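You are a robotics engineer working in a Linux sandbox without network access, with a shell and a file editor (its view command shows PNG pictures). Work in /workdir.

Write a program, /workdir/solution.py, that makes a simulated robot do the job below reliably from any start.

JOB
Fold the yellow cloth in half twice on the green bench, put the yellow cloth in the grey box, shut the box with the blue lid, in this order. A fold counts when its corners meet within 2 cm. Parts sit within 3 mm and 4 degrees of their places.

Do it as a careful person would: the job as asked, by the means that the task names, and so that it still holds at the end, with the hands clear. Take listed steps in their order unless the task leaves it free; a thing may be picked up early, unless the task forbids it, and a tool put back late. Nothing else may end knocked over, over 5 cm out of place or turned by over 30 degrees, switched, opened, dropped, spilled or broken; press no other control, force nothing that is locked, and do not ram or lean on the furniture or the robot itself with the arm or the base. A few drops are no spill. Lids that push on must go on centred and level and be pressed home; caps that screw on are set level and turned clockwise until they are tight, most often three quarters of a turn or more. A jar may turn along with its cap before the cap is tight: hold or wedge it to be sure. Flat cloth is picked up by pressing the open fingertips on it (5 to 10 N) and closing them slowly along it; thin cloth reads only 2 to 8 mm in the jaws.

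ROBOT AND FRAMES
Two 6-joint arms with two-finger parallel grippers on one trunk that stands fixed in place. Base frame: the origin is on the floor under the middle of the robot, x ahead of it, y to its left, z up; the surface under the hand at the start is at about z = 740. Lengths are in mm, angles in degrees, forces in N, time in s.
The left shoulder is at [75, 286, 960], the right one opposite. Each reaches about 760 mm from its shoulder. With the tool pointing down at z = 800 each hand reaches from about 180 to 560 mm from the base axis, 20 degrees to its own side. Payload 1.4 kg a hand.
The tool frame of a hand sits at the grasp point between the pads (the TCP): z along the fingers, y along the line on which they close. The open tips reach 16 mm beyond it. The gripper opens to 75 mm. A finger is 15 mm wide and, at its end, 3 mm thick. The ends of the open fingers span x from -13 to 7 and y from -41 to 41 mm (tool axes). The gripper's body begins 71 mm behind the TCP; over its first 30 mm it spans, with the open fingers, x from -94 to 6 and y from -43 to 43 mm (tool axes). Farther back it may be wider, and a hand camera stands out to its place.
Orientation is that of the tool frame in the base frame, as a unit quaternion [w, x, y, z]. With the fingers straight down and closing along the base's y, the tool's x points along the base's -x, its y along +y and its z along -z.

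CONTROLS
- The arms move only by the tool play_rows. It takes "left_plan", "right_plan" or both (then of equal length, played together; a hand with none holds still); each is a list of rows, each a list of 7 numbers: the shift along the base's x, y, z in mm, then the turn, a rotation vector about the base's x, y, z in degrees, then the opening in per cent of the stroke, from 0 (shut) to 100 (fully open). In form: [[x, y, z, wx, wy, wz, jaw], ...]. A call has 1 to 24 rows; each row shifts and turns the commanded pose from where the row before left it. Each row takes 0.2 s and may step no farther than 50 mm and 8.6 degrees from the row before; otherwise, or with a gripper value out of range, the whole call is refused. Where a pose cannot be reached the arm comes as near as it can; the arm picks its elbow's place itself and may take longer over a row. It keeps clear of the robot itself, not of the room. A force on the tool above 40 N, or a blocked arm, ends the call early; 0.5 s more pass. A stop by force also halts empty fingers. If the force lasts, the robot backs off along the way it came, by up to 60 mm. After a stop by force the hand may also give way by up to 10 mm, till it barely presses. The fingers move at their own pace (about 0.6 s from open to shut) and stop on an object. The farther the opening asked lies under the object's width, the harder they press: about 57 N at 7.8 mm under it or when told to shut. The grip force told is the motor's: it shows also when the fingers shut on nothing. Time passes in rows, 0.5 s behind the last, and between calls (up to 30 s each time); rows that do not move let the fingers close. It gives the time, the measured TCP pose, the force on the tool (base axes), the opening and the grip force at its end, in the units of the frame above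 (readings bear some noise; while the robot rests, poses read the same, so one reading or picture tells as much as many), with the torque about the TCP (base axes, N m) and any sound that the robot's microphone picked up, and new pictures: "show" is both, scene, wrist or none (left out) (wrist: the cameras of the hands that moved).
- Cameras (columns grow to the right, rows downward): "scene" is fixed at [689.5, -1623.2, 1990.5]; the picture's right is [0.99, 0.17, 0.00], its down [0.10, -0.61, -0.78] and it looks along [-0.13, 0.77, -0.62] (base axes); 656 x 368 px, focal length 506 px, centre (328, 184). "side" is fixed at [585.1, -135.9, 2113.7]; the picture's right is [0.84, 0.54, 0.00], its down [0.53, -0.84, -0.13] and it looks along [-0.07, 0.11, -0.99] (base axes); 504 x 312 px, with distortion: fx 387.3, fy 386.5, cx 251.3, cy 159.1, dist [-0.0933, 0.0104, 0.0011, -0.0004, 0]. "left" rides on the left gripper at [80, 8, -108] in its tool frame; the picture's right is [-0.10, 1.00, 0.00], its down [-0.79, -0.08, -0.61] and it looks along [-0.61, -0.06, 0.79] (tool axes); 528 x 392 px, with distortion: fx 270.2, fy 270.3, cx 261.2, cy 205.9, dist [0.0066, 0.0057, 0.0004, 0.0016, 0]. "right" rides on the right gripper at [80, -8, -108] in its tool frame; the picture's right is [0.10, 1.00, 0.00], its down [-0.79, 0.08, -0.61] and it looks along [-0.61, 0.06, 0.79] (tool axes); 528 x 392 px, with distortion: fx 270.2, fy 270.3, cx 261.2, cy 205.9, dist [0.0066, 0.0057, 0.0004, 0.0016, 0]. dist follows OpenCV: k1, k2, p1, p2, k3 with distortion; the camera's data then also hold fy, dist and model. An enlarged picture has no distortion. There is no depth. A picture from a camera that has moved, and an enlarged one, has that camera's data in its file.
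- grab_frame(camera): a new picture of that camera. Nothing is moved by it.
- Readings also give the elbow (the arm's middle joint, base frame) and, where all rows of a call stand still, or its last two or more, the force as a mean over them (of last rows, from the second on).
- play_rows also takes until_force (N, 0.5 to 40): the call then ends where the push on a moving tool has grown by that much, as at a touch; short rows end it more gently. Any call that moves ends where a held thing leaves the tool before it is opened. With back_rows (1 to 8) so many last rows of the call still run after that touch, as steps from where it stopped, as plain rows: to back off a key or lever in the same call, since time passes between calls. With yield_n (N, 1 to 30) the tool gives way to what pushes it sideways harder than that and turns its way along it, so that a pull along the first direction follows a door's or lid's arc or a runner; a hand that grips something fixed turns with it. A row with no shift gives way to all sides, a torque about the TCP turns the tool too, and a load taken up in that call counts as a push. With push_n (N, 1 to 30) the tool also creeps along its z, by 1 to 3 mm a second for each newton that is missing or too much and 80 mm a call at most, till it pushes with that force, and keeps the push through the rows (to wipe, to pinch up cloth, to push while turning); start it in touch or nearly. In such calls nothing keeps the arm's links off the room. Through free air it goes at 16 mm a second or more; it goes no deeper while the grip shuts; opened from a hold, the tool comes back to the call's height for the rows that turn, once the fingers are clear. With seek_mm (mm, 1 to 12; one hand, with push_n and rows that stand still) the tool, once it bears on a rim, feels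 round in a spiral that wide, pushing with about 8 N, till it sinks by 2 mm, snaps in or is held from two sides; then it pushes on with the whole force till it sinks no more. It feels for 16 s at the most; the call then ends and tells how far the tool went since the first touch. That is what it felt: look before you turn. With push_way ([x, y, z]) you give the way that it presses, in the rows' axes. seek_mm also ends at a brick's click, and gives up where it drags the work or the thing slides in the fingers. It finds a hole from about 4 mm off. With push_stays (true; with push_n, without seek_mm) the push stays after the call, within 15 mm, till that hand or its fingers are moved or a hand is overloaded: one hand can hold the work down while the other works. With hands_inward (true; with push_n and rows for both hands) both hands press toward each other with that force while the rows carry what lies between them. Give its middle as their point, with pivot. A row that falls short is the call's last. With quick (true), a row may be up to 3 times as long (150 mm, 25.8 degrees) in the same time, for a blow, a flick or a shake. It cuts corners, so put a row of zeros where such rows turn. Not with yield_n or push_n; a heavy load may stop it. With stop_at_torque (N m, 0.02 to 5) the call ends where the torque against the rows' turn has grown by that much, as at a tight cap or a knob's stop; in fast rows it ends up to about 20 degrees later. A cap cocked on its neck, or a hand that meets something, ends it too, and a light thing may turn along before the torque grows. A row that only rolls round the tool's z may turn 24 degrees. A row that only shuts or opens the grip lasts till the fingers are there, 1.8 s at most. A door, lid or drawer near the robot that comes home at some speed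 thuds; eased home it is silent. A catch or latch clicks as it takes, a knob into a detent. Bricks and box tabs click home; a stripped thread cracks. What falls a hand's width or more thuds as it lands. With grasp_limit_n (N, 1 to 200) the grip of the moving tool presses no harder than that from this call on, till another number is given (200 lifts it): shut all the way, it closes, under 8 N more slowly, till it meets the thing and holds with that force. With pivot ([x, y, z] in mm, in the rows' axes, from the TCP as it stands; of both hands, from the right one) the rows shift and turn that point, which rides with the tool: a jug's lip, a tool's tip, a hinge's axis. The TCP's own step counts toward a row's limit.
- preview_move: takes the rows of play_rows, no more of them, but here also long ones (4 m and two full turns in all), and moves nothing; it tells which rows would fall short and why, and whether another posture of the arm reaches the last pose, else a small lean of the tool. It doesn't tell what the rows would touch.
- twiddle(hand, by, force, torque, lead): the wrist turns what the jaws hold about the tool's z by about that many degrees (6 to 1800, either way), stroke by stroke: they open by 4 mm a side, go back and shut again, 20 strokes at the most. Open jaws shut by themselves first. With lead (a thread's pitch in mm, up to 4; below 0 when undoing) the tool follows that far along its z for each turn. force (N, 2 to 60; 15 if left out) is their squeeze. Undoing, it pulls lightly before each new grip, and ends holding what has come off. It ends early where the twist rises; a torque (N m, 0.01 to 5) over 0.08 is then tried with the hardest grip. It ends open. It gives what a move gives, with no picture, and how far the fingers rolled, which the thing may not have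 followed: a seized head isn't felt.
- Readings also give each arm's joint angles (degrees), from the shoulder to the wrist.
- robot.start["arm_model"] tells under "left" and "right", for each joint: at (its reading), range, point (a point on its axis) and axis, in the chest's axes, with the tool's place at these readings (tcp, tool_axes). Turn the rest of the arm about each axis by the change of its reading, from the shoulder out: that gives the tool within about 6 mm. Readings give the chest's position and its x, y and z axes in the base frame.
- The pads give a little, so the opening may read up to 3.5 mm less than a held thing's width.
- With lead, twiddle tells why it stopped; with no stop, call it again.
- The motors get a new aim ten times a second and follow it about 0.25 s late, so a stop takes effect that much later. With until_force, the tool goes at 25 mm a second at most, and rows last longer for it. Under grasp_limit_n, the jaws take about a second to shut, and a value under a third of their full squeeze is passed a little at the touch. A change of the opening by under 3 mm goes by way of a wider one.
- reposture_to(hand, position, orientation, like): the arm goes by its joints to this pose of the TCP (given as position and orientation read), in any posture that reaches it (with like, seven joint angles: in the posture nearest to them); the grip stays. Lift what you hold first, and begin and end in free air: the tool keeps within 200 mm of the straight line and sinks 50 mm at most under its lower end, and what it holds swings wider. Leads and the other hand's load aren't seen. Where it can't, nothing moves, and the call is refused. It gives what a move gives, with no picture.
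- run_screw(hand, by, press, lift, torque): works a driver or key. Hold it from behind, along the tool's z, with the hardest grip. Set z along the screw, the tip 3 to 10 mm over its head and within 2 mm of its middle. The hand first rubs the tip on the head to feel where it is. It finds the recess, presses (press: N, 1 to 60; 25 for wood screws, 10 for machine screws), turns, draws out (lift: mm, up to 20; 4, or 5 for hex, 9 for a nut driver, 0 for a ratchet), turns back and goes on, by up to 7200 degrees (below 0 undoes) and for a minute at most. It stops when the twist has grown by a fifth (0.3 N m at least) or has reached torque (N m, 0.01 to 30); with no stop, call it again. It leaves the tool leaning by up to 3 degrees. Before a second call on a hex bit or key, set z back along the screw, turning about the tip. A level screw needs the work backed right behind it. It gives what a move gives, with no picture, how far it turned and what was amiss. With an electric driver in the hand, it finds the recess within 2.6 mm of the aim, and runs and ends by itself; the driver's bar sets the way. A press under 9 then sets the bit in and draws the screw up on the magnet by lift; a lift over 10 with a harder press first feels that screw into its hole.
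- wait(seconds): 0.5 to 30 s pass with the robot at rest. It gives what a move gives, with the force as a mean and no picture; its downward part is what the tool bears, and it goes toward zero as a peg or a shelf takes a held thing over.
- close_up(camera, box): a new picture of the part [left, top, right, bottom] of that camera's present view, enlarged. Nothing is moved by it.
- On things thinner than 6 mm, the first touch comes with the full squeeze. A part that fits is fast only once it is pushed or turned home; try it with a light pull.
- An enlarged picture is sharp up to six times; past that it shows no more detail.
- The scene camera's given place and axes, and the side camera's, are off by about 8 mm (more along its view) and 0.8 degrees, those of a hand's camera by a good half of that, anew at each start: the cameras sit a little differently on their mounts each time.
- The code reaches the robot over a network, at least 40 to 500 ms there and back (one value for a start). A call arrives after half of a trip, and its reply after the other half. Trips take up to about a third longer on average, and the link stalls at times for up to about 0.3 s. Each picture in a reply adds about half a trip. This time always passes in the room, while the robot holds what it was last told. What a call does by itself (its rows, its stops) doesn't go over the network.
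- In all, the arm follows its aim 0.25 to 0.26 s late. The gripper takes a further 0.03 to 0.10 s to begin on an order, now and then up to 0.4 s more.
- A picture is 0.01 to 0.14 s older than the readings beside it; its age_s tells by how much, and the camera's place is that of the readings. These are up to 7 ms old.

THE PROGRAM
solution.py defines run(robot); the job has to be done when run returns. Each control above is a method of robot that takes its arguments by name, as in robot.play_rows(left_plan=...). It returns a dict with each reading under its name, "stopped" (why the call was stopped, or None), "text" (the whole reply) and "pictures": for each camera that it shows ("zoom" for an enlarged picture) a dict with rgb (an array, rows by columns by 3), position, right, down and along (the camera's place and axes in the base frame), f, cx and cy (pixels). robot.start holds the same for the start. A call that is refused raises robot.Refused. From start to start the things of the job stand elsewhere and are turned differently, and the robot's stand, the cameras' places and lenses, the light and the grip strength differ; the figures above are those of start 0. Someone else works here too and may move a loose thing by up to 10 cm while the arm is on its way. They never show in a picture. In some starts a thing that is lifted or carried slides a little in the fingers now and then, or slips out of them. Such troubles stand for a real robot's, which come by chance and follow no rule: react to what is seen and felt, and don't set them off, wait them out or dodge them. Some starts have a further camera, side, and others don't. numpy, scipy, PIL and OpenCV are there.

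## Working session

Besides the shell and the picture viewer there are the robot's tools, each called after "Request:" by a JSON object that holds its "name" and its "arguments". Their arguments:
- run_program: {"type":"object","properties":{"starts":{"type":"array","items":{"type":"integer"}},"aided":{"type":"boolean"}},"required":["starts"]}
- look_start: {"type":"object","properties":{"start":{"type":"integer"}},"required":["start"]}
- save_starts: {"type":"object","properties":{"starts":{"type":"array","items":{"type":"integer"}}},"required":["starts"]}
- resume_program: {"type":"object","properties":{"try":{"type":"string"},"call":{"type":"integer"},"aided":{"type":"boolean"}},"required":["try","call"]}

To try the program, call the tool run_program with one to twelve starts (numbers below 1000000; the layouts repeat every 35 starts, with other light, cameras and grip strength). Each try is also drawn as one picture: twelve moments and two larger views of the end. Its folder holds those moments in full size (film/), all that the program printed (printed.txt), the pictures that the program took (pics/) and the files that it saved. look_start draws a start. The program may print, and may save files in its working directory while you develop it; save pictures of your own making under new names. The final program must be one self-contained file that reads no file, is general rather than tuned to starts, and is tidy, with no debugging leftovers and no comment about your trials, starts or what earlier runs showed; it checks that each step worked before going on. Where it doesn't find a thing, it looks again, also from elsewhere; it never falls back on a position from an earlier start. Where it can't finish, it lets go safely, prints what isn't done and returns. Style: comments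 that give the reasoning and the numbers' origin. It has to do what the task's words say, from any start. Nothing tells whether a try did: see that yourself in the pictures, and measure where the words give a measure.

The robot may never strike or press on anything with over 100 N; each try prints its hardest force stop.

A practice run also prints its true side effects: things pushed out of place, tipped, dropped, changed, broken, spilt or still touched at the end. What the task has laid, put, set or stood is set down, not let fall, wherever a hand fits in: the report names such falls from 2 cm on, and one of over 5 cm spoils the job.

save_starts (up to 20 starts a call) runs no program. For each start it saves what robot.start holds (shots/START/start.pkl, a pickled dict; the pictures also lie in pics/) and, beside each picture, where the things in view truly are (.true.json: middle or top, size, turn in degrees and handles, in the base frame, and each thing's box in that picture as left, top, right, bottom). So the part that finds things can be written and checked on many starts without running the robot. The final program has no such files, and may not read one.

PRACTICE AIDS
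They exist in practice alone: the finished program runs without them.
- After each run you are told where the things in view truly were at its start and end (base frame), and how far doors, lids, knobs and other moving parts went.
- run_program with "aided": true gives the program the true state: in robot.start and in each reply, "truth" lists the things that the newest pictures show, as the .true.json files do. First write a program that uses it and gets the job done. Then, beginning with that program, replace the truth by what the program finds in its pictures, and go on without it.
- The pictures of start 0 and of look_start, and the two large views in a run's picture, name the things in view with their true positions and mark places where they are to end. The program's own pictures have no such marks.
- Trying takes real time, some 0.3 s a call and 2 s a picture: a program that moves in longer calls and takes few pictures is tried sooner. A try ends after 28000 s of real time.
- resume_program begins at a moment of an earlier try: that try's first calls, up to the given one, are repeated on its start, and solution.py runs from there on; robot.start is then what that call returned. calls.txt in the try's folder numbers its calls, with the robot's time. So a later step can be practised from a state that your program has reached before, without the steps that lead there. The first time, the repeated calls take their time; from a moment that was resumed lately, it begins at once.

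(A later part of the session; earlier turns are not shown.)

```bash
cd /workdir && for d in $(ls -dv runs/0[7-9]* runs/1*); do if [ -f $d/log.txt ] && grep -q "^gather" $d/log.txt; then echo "$(basename $d) $(grep -m1 '^VAR' $d/log.txt | cut -c1-70) | $(grep -A2 -m1 '^gather' $d/log.txt | grep -E 'gather|moved' | sed -E 's/.*yellow cloth//' | tr '\n' ' ') $(grep -A3 -m1 '^gather' $d/log.txt | grep -m1 carry | sed 's/.* w / w /')"; fi; done | cut -c1-190; grep -n "def take_packet" -A32 dev/src_111/c_cloth.py
```

```text
070_start0 VAR {} | gather 2.3 gather 2.1  
070_start1 VAR {} | gather 1.2 gather 2.4  
070_start3 VAR {} | gather 2.3  [438.0, 37.0, 747.0]   
070_start6 VAR {} | gather 3.8  [457.0, 0.0, 749.0]   
070_start7 VAR {} | gather 1.8 gather 2.5  
070_start11 VAR {} | gather 1.9  
070_start13 VAR {} | gather 4.4  [411.0, 6.0, 748.0]   
070_start17 VAR {} | gather 2.3 gather 3.3  
070_start21 VAR {} | gather 1.3 gather 2.3  
070_start24 VAR {} | gather 1.8 gather 2.9  
072_start5 VAR {'dl': 28, 'mode': 'z'} | gather 0.1 gather 0.0  
082_start1 VAR {'skew': 0, 'along': 0} | gather 3.1  [460.0, -14.0, 748.0]   
082_start2 VAR {'skew': 2} | gather 3.6 gather 4.7  
082_start3 VAR {'skew': 0, 'along': 0} | gather 1.9  [453.0, 19.0, 747.0]   
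082_start4 VAR {'skew': 2} | gather 2.6  [484.0, 13.0, 747.0]   
082_start8 VAR {'skew': 2} | gather 4.1  [469.0, 5.0, 747.0]   
082_start9 VAR {'skew': 0, 'along': 0} | gather 3.2  [446.0, 36.0, 745.0]   
082_start10 VAR {'skew': 2} | gather 3.7  [452.0, -13.0, 747.0]   
082_start12 VAR {'skew': 0, 'along': 0} | gather 4.3 gather 5.5  
082_start13 VAR {'skew': 2} | gather 2.9 gather 4.6  
082_start14 VAR {'skew': 0, 'along': 0} | gather 2.4  [457.0, 5.0, 749.0]   
087_start1 VAR {'gd': 34, 'axis': 45} | gather 3.7  [456.0, -26.0, 762.0]   
087_start2 VAR {'gd': 34, 'axis': 45} | gather 4.6  [446.0, -8.0, 757.0]   
087_start3 VAR {'gd': 34, 'axis': 45} | gather 2.7  [453.0, 20.0, 760.0]   
087_start4 VAR {'gd': 42, 'axis': 45} | gather 6.5  [452.0, 14.0, 763.0]   
087_start8 VAR {'gd': 42, 'axis': 45} | gather 6.0  [470.0, -28.0, 762.0]   
087_start9 VAR {'gd': 42, 'axis': 45} | gather 6.1  [447.0, 2.0, 763.0]   
087_start10 VAR {'gd': 32, 'axis': 35} | gather 3.0  [450.0, -20.0, 758.0]   
087_start12 VAR {'gd': 32, 'axis': 35} | gather 4.4  [465.0, 5.0, 761.0]   
087_start13 VAR {'gd': 32, 'axis': 35} | gather 4.2  [443.0, 10.0, 761.0]   
087_start14 VAR {'gd': 40, 'axis': 35} | gather 4.8  [433.0, -28.0, 760.0]   
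087_start22 VAR {'gd': 40, 'axis': 35} | gather 4.9  [426.0, -24.0, 765.0]   
087_start23 VAR {'gd': 40, 'axis': 35} | gather 5.4  [449.0, -23.0, 757.0]   
088_start1 VAR {'axis': 25, 'extra': 0, 'bias': 1} | gather 3.4 13.03  [461.0, -33.0, 748.0]   [458.0, -38.0, 765.0]   
088_start2 VAR {'axis': 25, 'extra': 0, 'bias': 1} | gather 3.6 9.09  [458.0, -21.0, 765.0]   
088_start3 VAR {'axis': 25, 'extra': 0, 'bias': 1} | gather 2.3 8.72  [459.0, 9.0, 760.0]   
088_start4 VAR {'axis': 25, 'extra': 9, 'bias': 1} | gather 3.2 9.96  [429.0, -10.0, 770.0]   
088_start8 VAR {'axis': 25, 'extra': 9, 'bias': 1} | gather 0.0 2.52 gather lifted 0.0  
088_start9 VAR {'axis': 25, 'extra': 9, 'bias': 1} | gather 4.0 14.98  [449.0, -4.0, 761.0]   
088_start10 VAR {'axis': 10, 'extra': 0, 'least': 22, 'bias': 1, 'roll': 2} | gather 2.8 15.58  [459.0, -38.0, 760.0]   
088_start12 VAR {'axis': 10, 'extra': 0, 'least': 22, 'bias': 1, 'roll': 2} | gather 2.6 16.1  [467.0, 1.0, 755.0]   
088_start13 VAR {'axis': 10, 'extra': 0, 'least': 22, 'bias': 1, 'roll': 2} | gather 3.4 15.07  [454.0, -10.0, 750.0]   [453.0, -22.0, 768.0]   
088_start14 VAR {'axis': 35, 'extra': 0, 'bias': 0.8} | gather 4.0 10.64  [431.0, -21.0, 764.0]   
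088_start22 VAR {'axis': 35, 'extra': 0, 'bias': 0.8} | gather 4.1 17.63  [450.0, -30.0, 763.0]   
088_start23 VAR {'axis': 35, 'extra': 0, 'bias': 0.8} | gather 3.4 15.18  [451.0, -9.0, 761.0]   
089_start1 VAR {'w0': 46} | gather 3.0  [455.0, -23.0, 758.0]   
089_start2 VAR {'w0': 46} | gather 2.6  [444.0, -13.0, 763.0]   
089_start3 VAR {'w0': 46} | gather 5.2  [447.0, 17.0, 769.0]   
089_start4 VAR {'w0': 46} | gather 4.4  [418.0, 52.0, 765.0]   
089_start8 VAR {'w0': 46, 'shove': 28, 'tforce': 6, 'side': 5} | gather 4.0  [463.0, -4.0, 764.0]   
089_start9 VAR {'w0': 46, 'shove': 28, 'tforce': 6, 'side': 5} | gather 4.4  [449.0, 6.0, 760.0]   
089_start10 VAR {'w0': 46, 'shove': 28, 'tforce': 6, 'side': 5} | gather 4.8  [443.0, -23.0, 762.0]   
089_start12 VAR {'w0': 46, 'shove': 28, 'tforce': 6, 'side': 5} | gather 3.7  [478.0, -7.0, 760.0]   
089_start13 VAR {'w0': 64, 'shove': 28, 'troll': 3} | gather 3.7  [442.0, 4.0, 760.0]   
089_start14 VAR {'w0': 64, 'shove': 28, 'troll': 3} | gather 3.5  [427.0, -22.0, 761.0]   
089_start22 VAR {'w0': 64, 'shove': 28, 'troll': 3} | gather 3.8  [450.0, -27.0, 763.0]   
089_start23 VAR {'w0': 64, 'shove': 28, 'troll': 3} | gather 2.0  [457.0, -19.0, 753.0]   
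095_start0 VAR {} | gather 4.1  [444.0, 3.0, 767.0]   
095_start2 VAR {} | gather 4.3  [440.0, -35.0, 765.0]   
095_start3 VAR {} | gather 3.9  [441.0, 19.0, 764.0]   
095_start8 VAR {} | gather 2.2 gather lifted 2.2  
095_start11 VAR {} | gather 3.2  [450.0, -32.0, 763.0]   
095_start12 VAR {} | gather 4.5  [445.0, 17.0, 764.0]   
095_start15 VAR {} | gather 4.4  [448.0, 15.0, 763.0]   
095_start20 VAR {} | gather 3.3  [444.0, 14.0, 762.0]   
095_start22 VAR {} | gather 1.5  [449.0, -28.0, 760.0]   
095_start23 VAR {} | gather 3.6  [449.0, -28.0, 763.0]   
095_start32 VAR {} | gather 3.4  [458.0, -33.0, 763.0]   
097_start1 VAR {'offs': (-19, -1)} | gather 2.4 gather lifted 2.5  
097_start2 VAR {'offs': (-19, -1)} | gather 3.1  [457.0, -29.0, 764.0]   
097_start3 VAR {'offs': (-19, -1)} | gather 3.5  [450.0, 18.0, 768.0]   
097_start4 VAR {'offs': (-19, -1), 'toes': (0, 0), 'sa': 0, 'sb': 0, 'slope1': 0} | gather 2.8 gather lifted 2.8  
097_start9 VAR {'offs': (-19, -1), 'toes': (0, 0), 'sa': 0, 'sb': 0, 'slope1': 0} | gather 1.5 gather lifted 1.5  
097_start10 VAR {'offs': (0.5, -20)} | gather 2.9  [449.0, -21.0, 760.0]   
097_start12 VAR {'offs': (0.5, -20)} | gather 2.0 gather lifted 2.0  
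097_start13 VAR {'offs': (0.5, -20)} | gather 2.7 gather lifted 2.6  
097_start14 VAR {'offs': (0.5, -20), 'toes': (0, 0), 'sa': 0, 'sb': 0, 'slope1': 0 | gather 2.4  [443.0, -23.0, 761.0]   
097_start23 VAR {'offs': (0.5, -20), 'toes': (0, 0), 'sa': 0, 'sb': 0, 'slope1': 0 | gather 3.8  [446.0, -21.0, 765.0]   
098_start1 VAR {'open1': 55, 'offs': (-9, -10.5), 'toes': (0, 0), 'sa': 0, 'sb':  | gather 5.3  [455.0, -20.0, 773.0]   
098_start2 VAR {'open1': 55, 'offs': (-9, -10.5), 'toes': (0, 0), 'sa': 0, 'sb':  | gather 5.0  [448.0, -15.0, 766.0]   
098_start3 VAR {'open1': 55, 'offs': (-9, -10.5), 'toes': (0, 0), 'sa': 0, 'sb':  | gather 4.1  [451.0, 25.0, 768.0]   
098_start4 VAR {'open1': 55, 'offs': (-9, -10.5)} | gather 6.3  [424.0, 46.0, 768.0]   
098_start9 VAR {'open1': 55, 'offs': (-9, -10.5)} | gather 4.7  [440.0, 4.0, 768.0]   
098_start10 VAR {'open1': 44, 'offs': (-11, -12.5), 'toes': (0, 0), 'sa': 0, 'sb': | gather 4.4  [446.0, -21.0, 761.0]   
098_start12 VAR {'open1': 44, 'offs': (-11, -12.5), 'toes': (0, 0), 'sa': 0, 'sb': | gather 4.6  [440.0, 13.0, 768.0]   
098_start13 VAR {'open1': 44, 'offs': (-11, -12.5), 'toes': (0, 0), 'sa': 0, 'sb': | gather 5.0  [457.0, 20.0, 762.0]   
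098_start14 VAR {'offs': (-7, -17), 'toes': (0, 0), 'sa': 0, 'sb': 0, 'slope1': 0} | gather 3.0  [445.0, -32.0, 764.0]   
098_start22 VAR {'offs': (-7, -17), 'toes': (0, 0), 'sa': 0, 'sb': 0, 'slope1': 0} | gather 3.8  [439.0, -23.0, 765.0]   
098_start23 VAR {'offs': (-7, -17), 'toes': (0, 0), 'sa': 0, 'sb': 0, 'slope1': 0} | gather 4.3  [439.0, -37.0, 769.0]   
099_start2 VAR {'offs': (-6, -10.5), 'depth': 30} | gather 6.4  [507.0, 39.0, 961.0]    w 6.2
099_start3 VAR {'offs': (-6, -10.5), 'depth': 30} | gather 6.9  [502.0, 81.0, 959.0]    w 6.2
099_start8 VAR {'offs': (-6, -10.5), 'depth': 22} | gather 6.3  [538.0, 32.0, 977.0]    w 6.2
099_start9 VAR {'offs': (-6, -10.5), 'depth': 22} | gather 4.6  [510.0, 63.0, 971.0]    w 4.6
099_start10 VAR {'offs': (-3.5, -8), 'depth': 30} | gather 5.6  [519.0, 20.0, 987.0]    w 5.5
099_start12 VAR {'offs': (-3.5, -8), 'depth': 30} | gather 6.3  [505.0, 50.0, 975.0]    w 5.4
099_start13 VAR {'offs': (-3.5, -8), 'depth': 30} | gather 4.4  [511.0, 81.0, 969.0]    w 4.5
099_start14 VAR {'offs': (-8, -9), 'depth': 38, 'open1': 60} | gather 6.6  [517.0, 26.0, 966.0]    w 6.1
099_start22 VAR {'offs': (-8, -9), 'depth': 38, 'open1': 60} | gather 5.3  [519.0, 32.0, 965.0]    w 4.8
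099_start23 VAR {'offs': (-8, -9), 'depth': 38, 'open1': 60} | gather 6.2  [508.0, 37.0, 954.0]    w 5.4
100_start2 VAR {'nudge': 1} | gather 8.3  [499.0, 37.0, 972.0]    w 6.0
100_start3 VAR {'nudge': 1, 'w0': 56} | gather 6.5  [449.0, 2.0, 750.0]   [514.0, 47.0, 972.0]    w 6.4
100_start4 VAR {'inset': 80} | gather 6.4  [471.0, 96.0, 967.0]    w 6.1
100_start8 VAR {'inset': 80, 'nudge': 1} | gather 9.2  [528.0, 24.0, 961.0]    w 5.0
100_start9 VAR {'inset': 80, 'nudge': 1, 'w0': 56} | gather 4.5  [500.0, 54.0, 969.0]    w 4.5
100_start10 VAR {'over': 32} | gather 4.9  [490.0, 28.0, 962.0]    w 4.5
100_start12 VAR {'over': 32, 'nudge': 1} | gather 5.7  [532.0, 40.0, 963.0]    w 5.0
100_start13 VAR {'over': 32, 'inset': 80, 'sf': 2} | gather 4.7  [483.0, 51.0, 971.0]    w 4.7
100_start14 VAR {'over': 32, 'inset': 80, 'sf': 5, 'nudge': 1, 'w0': 38} | gather 5.9  [503.0, 19.0, 969.0]    w 5.8
100_start22 VAR {'inset': 100, 'over': 28} | gather 4.8  [502.0, 35.0, 970.0]    w 4.5
100_start23 VAR {'inset': 100, 'over': 28, 'nudge': 1, 'w0': 38} | gather 6.2  [493.0, 17.0, 973.0]    w 3.8
101_start1 VAR {} | gather 3.4 [3.8 1.9 5.1]  [452.0, -31.0, 818.0]    w 3.4
101_start2 VAR {'pw': 64, 'w0': 40} | gather 3.5 [-0.8 -2.8  1.5]  [457.0, -8.0, 829.0]    w 3.3
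101_start3 VAR {'w0': 40, 'shove': 30} | gather 3.1 [ 2.9 -2.7  1.4]  [449.0, 2.0, 814.0]    w 2.9
101_start4 VAR {'pw': 64, 'ta': 5} | gather 3.6 [-1.3 -5.  -0. ]  [420.0, 48.0, 828.0]    w 3.6
101_start8 VAR {'comb': 0, 'ta': 5, 'w0': 40} | gather 4.0 [-2.  -2.8  0.9]  [475.0, -29.0, 887.0]    w 3.9
101_start9 VAR {'comb': 0, 'pw': 64, 'tway': 25} | gather 4.3 [5.9 3.3 6.2]  [452.0, 8.0, 900.0]    w 4.3
101_start10 VAR {'comb': 0, 'tway': 25, 'w0': 40} | gather 3.5 [-0.2 -0.3  3.4]  [446.0, -25.0, 899.0]    w 3.5
101_start12 VAR {'comb': 0, 'pw': 64, 'shove': 34} | gather 4.8 [4.6 0.4 4.4]  [465.0, 8.0, 910.0]    w 4.8
101_start13 VAR {'edge': 'C', 'comb': 0, 'tway': 0} | gather 6.5 [-0.5  4.9  3.3]  [438.0, 25.0, 873.0]    w 5.5
101_start14 VAR {'edge': 'C', 'comb': 0, 'pw': 64, 'tway': 0, 'w0': 40} | gather 3.6 [0.3 3.6 3.2]  [444.0, -30.0, 898.0]    w 3.5
101_start22 VAR {'edge': 'C', 'ta': 18} | gather 3.7 [-2.7  2.6  2. ]  [442.0, -31.0, 811.0]    w 3.7
101_start23 VAR {'edge': 'C', 'pw': 64, 'ta': 18, 'w0': 40} | gather 3.9 [-2.8 -0.7  2. ]  [452.0, -18.0, 820.0]    w 4.0
102_start2 VAR {'pw': 64} | gather 3.9 [-0.3 -5.1  1.5]  [455.0, 0.0, 873.0]    w 3.9
102_start3 VAR {'pw': 64} | gather 4.8 [ 0.3 -5.7  1.1]  [442.0, 34.0, 869.0]    w 4.3
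102_start4 VAR {'pw': 64, 'share': 0.68} | gather 6.7 [-0.6 -7.7 -0.1]  [448.0, 11.0, 867.0]    w 4.0
102_start8 VAR {'share': 0.68} | gather 7.7 [-0.9 -0.6  2.4]  [492.0, -28.0, 843.0]    w 6.6
102_start9 VAR {'pw': 75} | gather 8.7 [-1.  -0.9  1.7]  [445.0, 34.0, 881.0]    w 5.1
102_start10 VAR {'pw': 64, 'rdrag': 70} | gather 3.8 [ 0.9 -5.5  2.8]  [447.0, -18.0, 872.0]    w 3.8
102_start12 VAR {'pw': 64, 'sym': 1} | gather 3.8 [  3.9 -24.2   1.3]  [457.0, 1.0, 876.0]    w 3.8
102_start13 VAR {'pw': 64, 'share': 0.35} | gather 4.4 [ 0.8 -3.1  1.8]  [439.0, 12.0, 881.0]    w 4.3
102_start14 VAR {'pw': 40} | gather 4.4 [ 0.3 -1.6  1.9]  [429.0, -40.0, 856.0]    w 3.7
102_start22 VAR {'pw': 64, 'rdrag': 0} | gather 6.9 [2.6 0.1 2.3]  [444.0, -8.0, 882.0]    w 3.8
102_start23 VAR {'pw': 75, 'share': 0.62} | gather 7.4 [-0.8 -4.6  0.7]  [454.0, -2.0, 881.0]    w 6.5
103_start1 VAR {'draws': (4, 0, 0)} | gather 60 4 0.0 -238.05  
103_start2 VAR {'draws': (4, 0, -5)} | gather 60 4 3.6 -6.45  [436.0, -13.0, 853.0]    w 3.6
103_start3 VAR {'draws': (0, 4, 0)} | gather 60 0 3.7 -4.46  [447.0, 22.0, 854.0]    w 3.7
103_start4 VAR {'draws': (8, -6, 0)} | gather 60 8 5.4 -11.41  [417.0, 38.0, 846.0]    w 4.7
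103_start8 VAR {'draws': (8, 0, -5)} | gather 60 8 6.7 -10.1  [462.0, -21.0, 844.0]    w 4.6
103_start9 VAR {'draws': (0, 0, -5)} | gather 60 0 7.8 -2.39  [441.0, 15.0, 849.0]    w 6.3
103_start10 VAR {'draws': (12, -12, 0)} | gather 60 12 3.7 -15.21  [445.0, -36.0, 847.0]    w 3.6
103_start12 VAR {'draws': (4, -6, -5), 'pw': 45, 'pw2': 45} | gather 45 4 3.7 -1.92  [457.0, -4.0, 848.0]    w 3.7
103_start13 VAR {'draws': (8, 0, 0), 'pw': 45, 'pw2': 45} | gather 45 8 3.6 -7.31  [430.0, -13.0, 838.0]    w 3.5
103_start14 VAR {'draws': (6, 0, 0), 'pw': 45, 'pw2': 35} | gather 45 6 4.6 -4.42  [428.0, -42.0, 838.0]    w 3.9
103_start22 VAR {'draws': (4, 0, 0), 'pw': 35, 'pw2': 35} | gather 35 4 3.0 -2.48  [441.0, -43.0, 833.0]    w 3.0
103_start23 VAR {'draws': (8, -6, 0), 'pw': 35, 'pw2': 35} | gather 35 8 2.7 -6.46  [444.0, -44.0, 829.0]    w 2.4
104_start1 VAR {'pw': 45, 'pw2': 45, 'd1': 0, 'd2': -12} | gather 45 0 2.8 -3.67  [450.0, -37.0, 862.0]    w 2.8
104_start2 VAR {'pw': 45, 'pw2': 45, 'd1': 0, 'd2': -12} | gather 45 0 4.8 -2.72  [445.0, -32.0, 857.0]    w 2.7
104_start3 VAR {'pw': 45, 'pw2': 45, 'd1': 0, 'd2': -12} | gather 45 0 3.0 -3.2  [445.0, 16.0, 858.0]    w 3.1
104_start4 VAR {'pw': 45, 'pw2': 45, 'd1': 3, 'd2': -8} | gather 45 3 3.1 -4.83  [437.0, -8.0, 861.0]    w 3.1
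104_start8 VAR {'pw': 45, 'pw2': 45, 'd1': 3, 'd2': -8} | gather 45 3 3.1 -2.02  [467.0, -34.0, 863.0]    w 3.1
104_start9 VAR {'pw': 45, 'pw2': 45, 'd1': 3, 'd2': -8} | gather 45 3 3.0 -5.43  [445.0, -9.0, 857.0]    w 3.1
104_start10 VAR {'pw': 62, 'pw2': 55, 'd1': 0, 'd2': -16} | gather 62 0 3.8 -5.04  [442.0, -21.0, 871.0]    w 3.4
104_start12 VAR {'pw': 62, 'pw2': 55, 'd1': 0, 'd2': -16} | gather 62 0 4.2 0.15  [476.0, 14.0, 870.0]    w 4.2
104_start13 VAR {'pw': 62, 'pw2': 55, 'd1': 0, 'd2': -16} | gather 62 0 4.5 3.86  [440.0, 17.0, 872.0]    w 4.4
104_start14 VAR {'pw': 62, 'pw2': 45, 'd1': -4, 'd2': -8} | gather 62 -4 4.3 0.89  [438.0, -20.0, 872.0]    w 4.0
104_start22 VAR {'pw': 62, 'pw2': 45, 'd1': -4, 'd2': -8} | gather 62 -4 3.6 4.26  [436.0, -3.0, 881.0]    w 3.6
104_start23 VAR {'pw': 62, 'pw2': 45, 'd1': -4, 'd2': -8} | gather 62 -4 4.9 1.42  [438.0, 2.0, 871.0]    w 4.8
108_start1 VAR {'al': (-3, -13)} | gather 50 0 7.2 -3.3  [457.0, -14.0, 822.0]    w 5.9
108_start4 VAR {'sa': -20, 'sb': -10, 'slope1': 15, 'al': (-5, -8)} | gather 50 0 4.9 -0.6  [428.0, 6.0, 827.0]    w 4.7
108_start5 VAR {'al': (-6, -13)} | gather 50 0 5.0 -1.02  [451.0, -3.0, 825.0]    w 5.0
108_start6 VAR {'al': (-5, -8)} | gather 50 0 3.3 -1.98  [462.0, -42.0, 821.0]    w 3.5
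108_start7 VAR {'sa': -20, 'sb': -10, 'slope1': 15, 'al': (-3, -13)} | gather 50 0 3.6 -1.92  [460.0, -30.0, 831.0]    w 3.5
108_start10 VAR {'sa': -20, 'sb': -10, 'slope1': 15, 'al': (-3, -13)} | gather 50 0 3.2 4.64  [431.0, -29.0, 820.0]    w 3.2
108_start12 VAR {'sa': -20, 'sb': -10, 'slope1': 15, 'al': (-6, -13)} | gather 50 0 7.1 -2.88  [442.0, 1.0, 827.0]    w 3.4
108_start17 VAR {'al': (-3, -13)} | gather 50 0 3.7 -3.58  [464.0, -32.0, 821.0]    w 3.2
108_start18 VAR {'al': (-6, -13)} | gather 50 0 4.8 -0.23  [454.0, -28.0, 810.0]    w 2.9
108_start31 VAR {'sa': -20, 'sb': -10, 'slope1': 15, 'al': (-5, -8)} | gather 50 0 5.6 -1.46  [448.0, 0.0, 819.0]    w 2.9
112_start15 VAR {} | gather 3.0 2.49  [451.0, 1.0, 822.0]    w 2.8
112_start16 VAR {'TOP_SPOT': (30, 38), 'DIAG': 20} | gather 2.8 0.54  [441.0, -41.0, 813.0]    w 2.8
112_start18 VAR {'DIAG': -20, 'TOP_SPOT': (30, 38)} | gather 3.8 2.39  [464.0, -51.0, 816.0]    w 2.9
112_start19 VAR {'DIAG': -20} | gather 5.3 -2.43  [466.0, -38.0, 823.0]    w 5.2
112_start20 VAR {'STRIP_PUSH': 4, 'TOP_SPOT': (30, 38)} | gather 7.9 -3.53  [463.0, 10.0, 818.0]    w 3.2
112_start21 VAR {'STRIP_PUSH': 4, 'FAKE': 1} | gather 3.1 -0.4  [471.0, -17.0, 819.0]    w 3.1
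112_start23 VAR {'STRIP_YAWS': (8, 14)} | gather 8.1 -2.21  [464.0, -41.0, 796.0]    w 7.3
112_start26 VAR {'TOP_SPOT': (30, 38)} | gather 7.3 -2.14  [472.0, -41.0, 790.0]    w 6.2
112_start30 VAR {'STRIP_ALONG': (0, 0), 'TOP_SPOT': (30, 38)} | gather 3.2 5.48  [441.0, -5.0, 822.0]    w 2.7
426:def take_packet(rig, packet, draw, opening):
427-    arm, inward = rig.right, np.cross(UP, packet_ahead(packet))
428-    spine = packet.middle + inward * ((packet.on_edge(packet.facing(-inward)) - packet.middle) @ inward)
429-    pin = spine + (opening - 6) * inward + 2 * UP
430-    rig.travel({**spine_grip(arm, pin, inward, opening, 70), rig.left: rig.home(rig.left)}, STROKE)
431-    near = spine_grip(arm, pin - 8 * inward, inward, opening, 32)
432-    rig.move([near], 70)
433-    rig.settle(near, 2)
434-    shift = edge_shift(rig.look(arm), spine, inward, 25, 2)
435-    note("edge again", shift)  #D
436-    pin = pin + (shift or 0.0) * inward
437-    near = spine_grip(arm, pin, inward, opening, 16)
438-    rig.move([near], 60, opening)
439-    rig.settle(near)
440-    rig.press(spine_grip(arm, pin, inward, opening), 5)
441-    jaws = list(np.linspace(opening, 0, 2 + opening // 5)[1:]) + [0, 0]
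442-    track = [spine_grip(arm, pin - draw * (1 - jaw / opening) * inward, inward, max(jaw, 8)) for jaw in jaws]
443-    rig.play({arm: [arm.order(*poses[arm], 2 * inward - 5 * UP) for poses in track]}, jaws)
444-    note("gather", opening, draw, arm.width, (arm.tip() - pin) @ inward)  #D
445-    arm.trim = np.zeros(6)
446-    rig.move(track[-1:], 60)
447-    if not 2 < arm.width < 20:
448-        raise Trouble("the fingers did not get the cloth")
449-    return track[-1][arm][0], inward
450-
451-
452-def swing_packet(rig, grip, inward, over, final):
453-    """Peels the packet off the bench and takes it, hanging, to where the laying begins."""
454-    arm, yaw = rig.right, bearing(inward) - 90
455-    rise = [grip + up * UP + along * inward for up, along in ((15, 0), (70, 10), (over[2] - grip[2] + 4, 30))]
456-    carry(rig, [{arm: (place, hand_axes(yaw, 15))} for place in rise], 70)
457-    carry(rig, [{arm: (rise[-1] + t * (over - rise[-1]), hand_axes(yaw + t * (final - yaw), 15))} for t in (0.25, 0.5, 0.75, 1)], 80)
458-
```

```bash
cd /workdir && ls runs/112_start23/pics/*.png | tail -8; cat > dev/sp.py <<'E'
import cv2,glob,sys,numpy as np
R=[]
for s in (23,26,19,20,15,30):
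    f=sorted(glob.glob(f'runs/112_start{s}/pics/*.png')); T=[]
    for p in f[-5:-3]:
        im=cv2.imread(p)
        if p==f[-5]:
            im=cv2.resize(im[110:330,120:416],None,fx=2.2,fy=2.2,interpolation=cv2.INTER_CUBIC).astype(np.float32)
            im=np.clip(im*3-2*cv2.GaussianBlur(im,(0,0),6),0,255).astype(np.uint8)
        im=cv2.resize(im,(600,446)); cv2.putText(im,f'{s} '+p.split('/')[-1][:-4],(5,20),0,.6,(255,255,255),2); T.append(im)
    R.append(np.vstack(T))
cv2.imwrite('dev/m.png',np.vstack([np.hstack(R[:3]),np.hstack(R[3:])]))
E
python3 dev/sp.py
```

```text
runs/112_start23/pics/141_right.png
runs/112_start23/pics/145_right.png
runs/112_start23/pics/156_right.png
runs/112_start23/pics/163_right.png
runs/112_start23/pics/164_zoom.png
runs/112_start23/pics/167_right.png
runs/112_start23/pics/168_left.png
runs/112_start23/pics/170_zoom.png
```

View /workdir/dev/m.png

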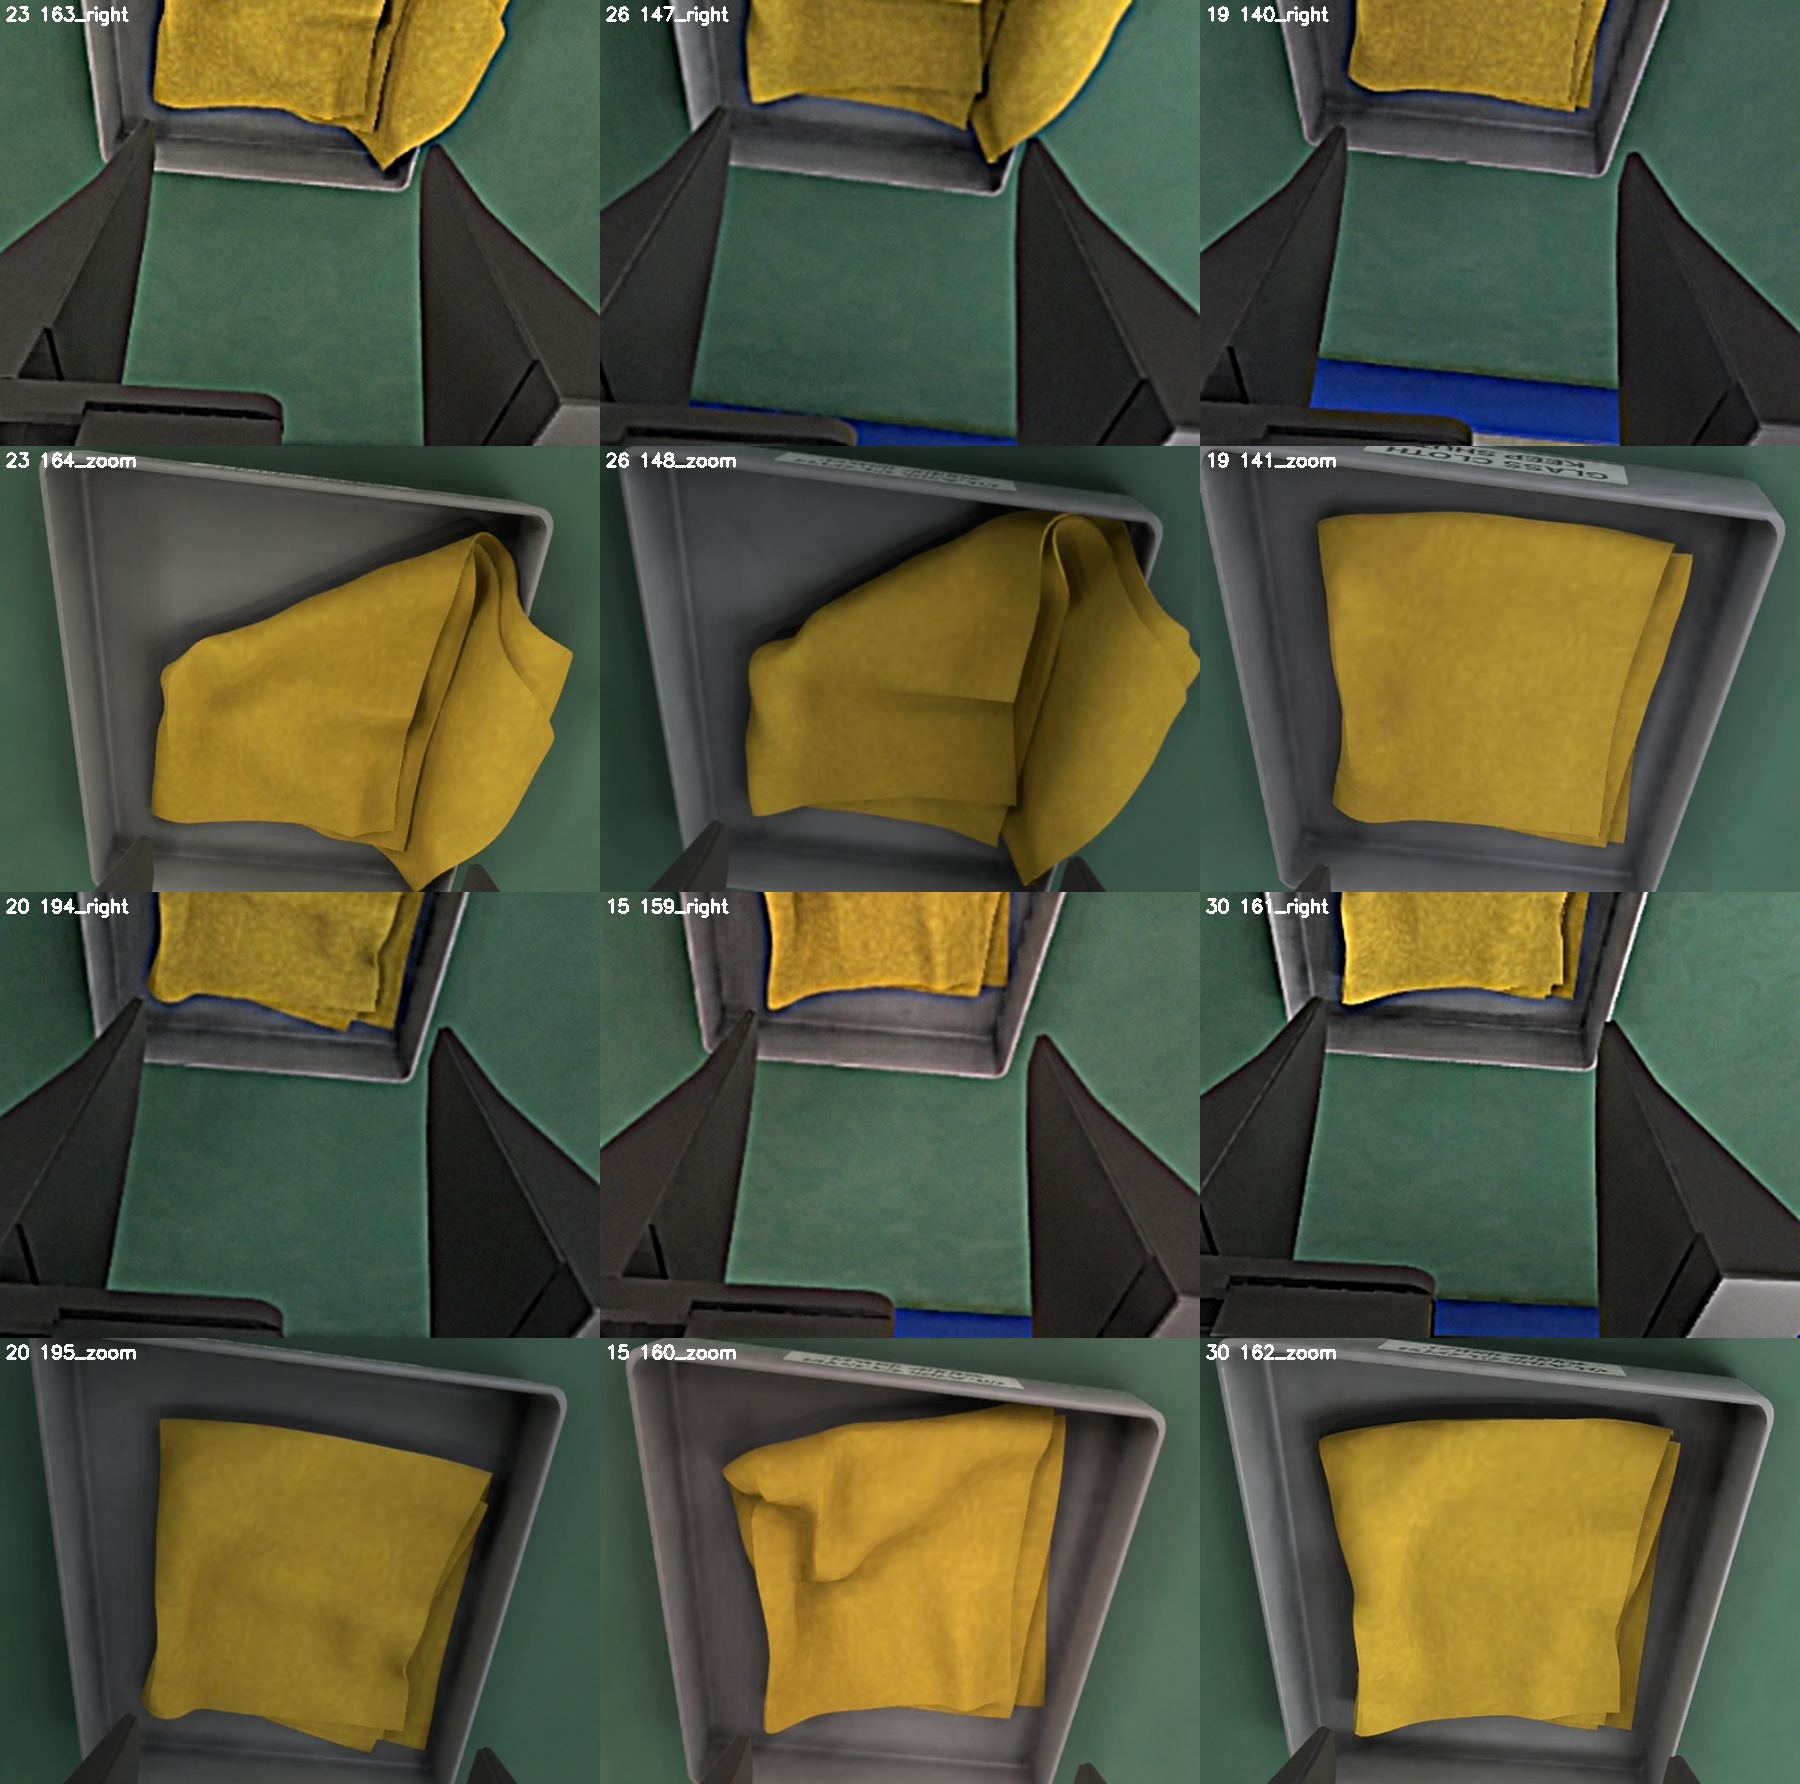

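```bash
cd /workdir && cat > dev/sp.py <<'E'
import cv2,glob,sys,numpy as np
R=[]
for s in (23,26,19,20,15,30):
    f=sorted(glob.glob(f'runs/112_start{s}/pics/*.png')); T=[]
    for p in f[-8:-6]:
        im=cv2.imread(p)
        if p==f[-8]:
            im=cv2.resize(im[60:300,100:423],None,fx=2.2,fy=2.2,interpolation=cv2.INTER_CUBIC).astype(np.float32)
            im=np.clip(im*2.4-1.4*cv2.GaussianBlur(im,(0,0),8),0,255).astype(np.uint8)
        im=cv2.resize(im,(520,386)); cv2.putText(im,f'{s} '+p.split('/')[-1][:-4],(5,20),0,.6,(255,255,255),2); T.append(im)
    R.append(np.vstack(T))
cv2.imwrite('dev/m.png',np.vstack([np.hstack(R[:3]),np.hstack(R[3:])]))
E
python3 dev/sp.py
```

```text
(no output)
```

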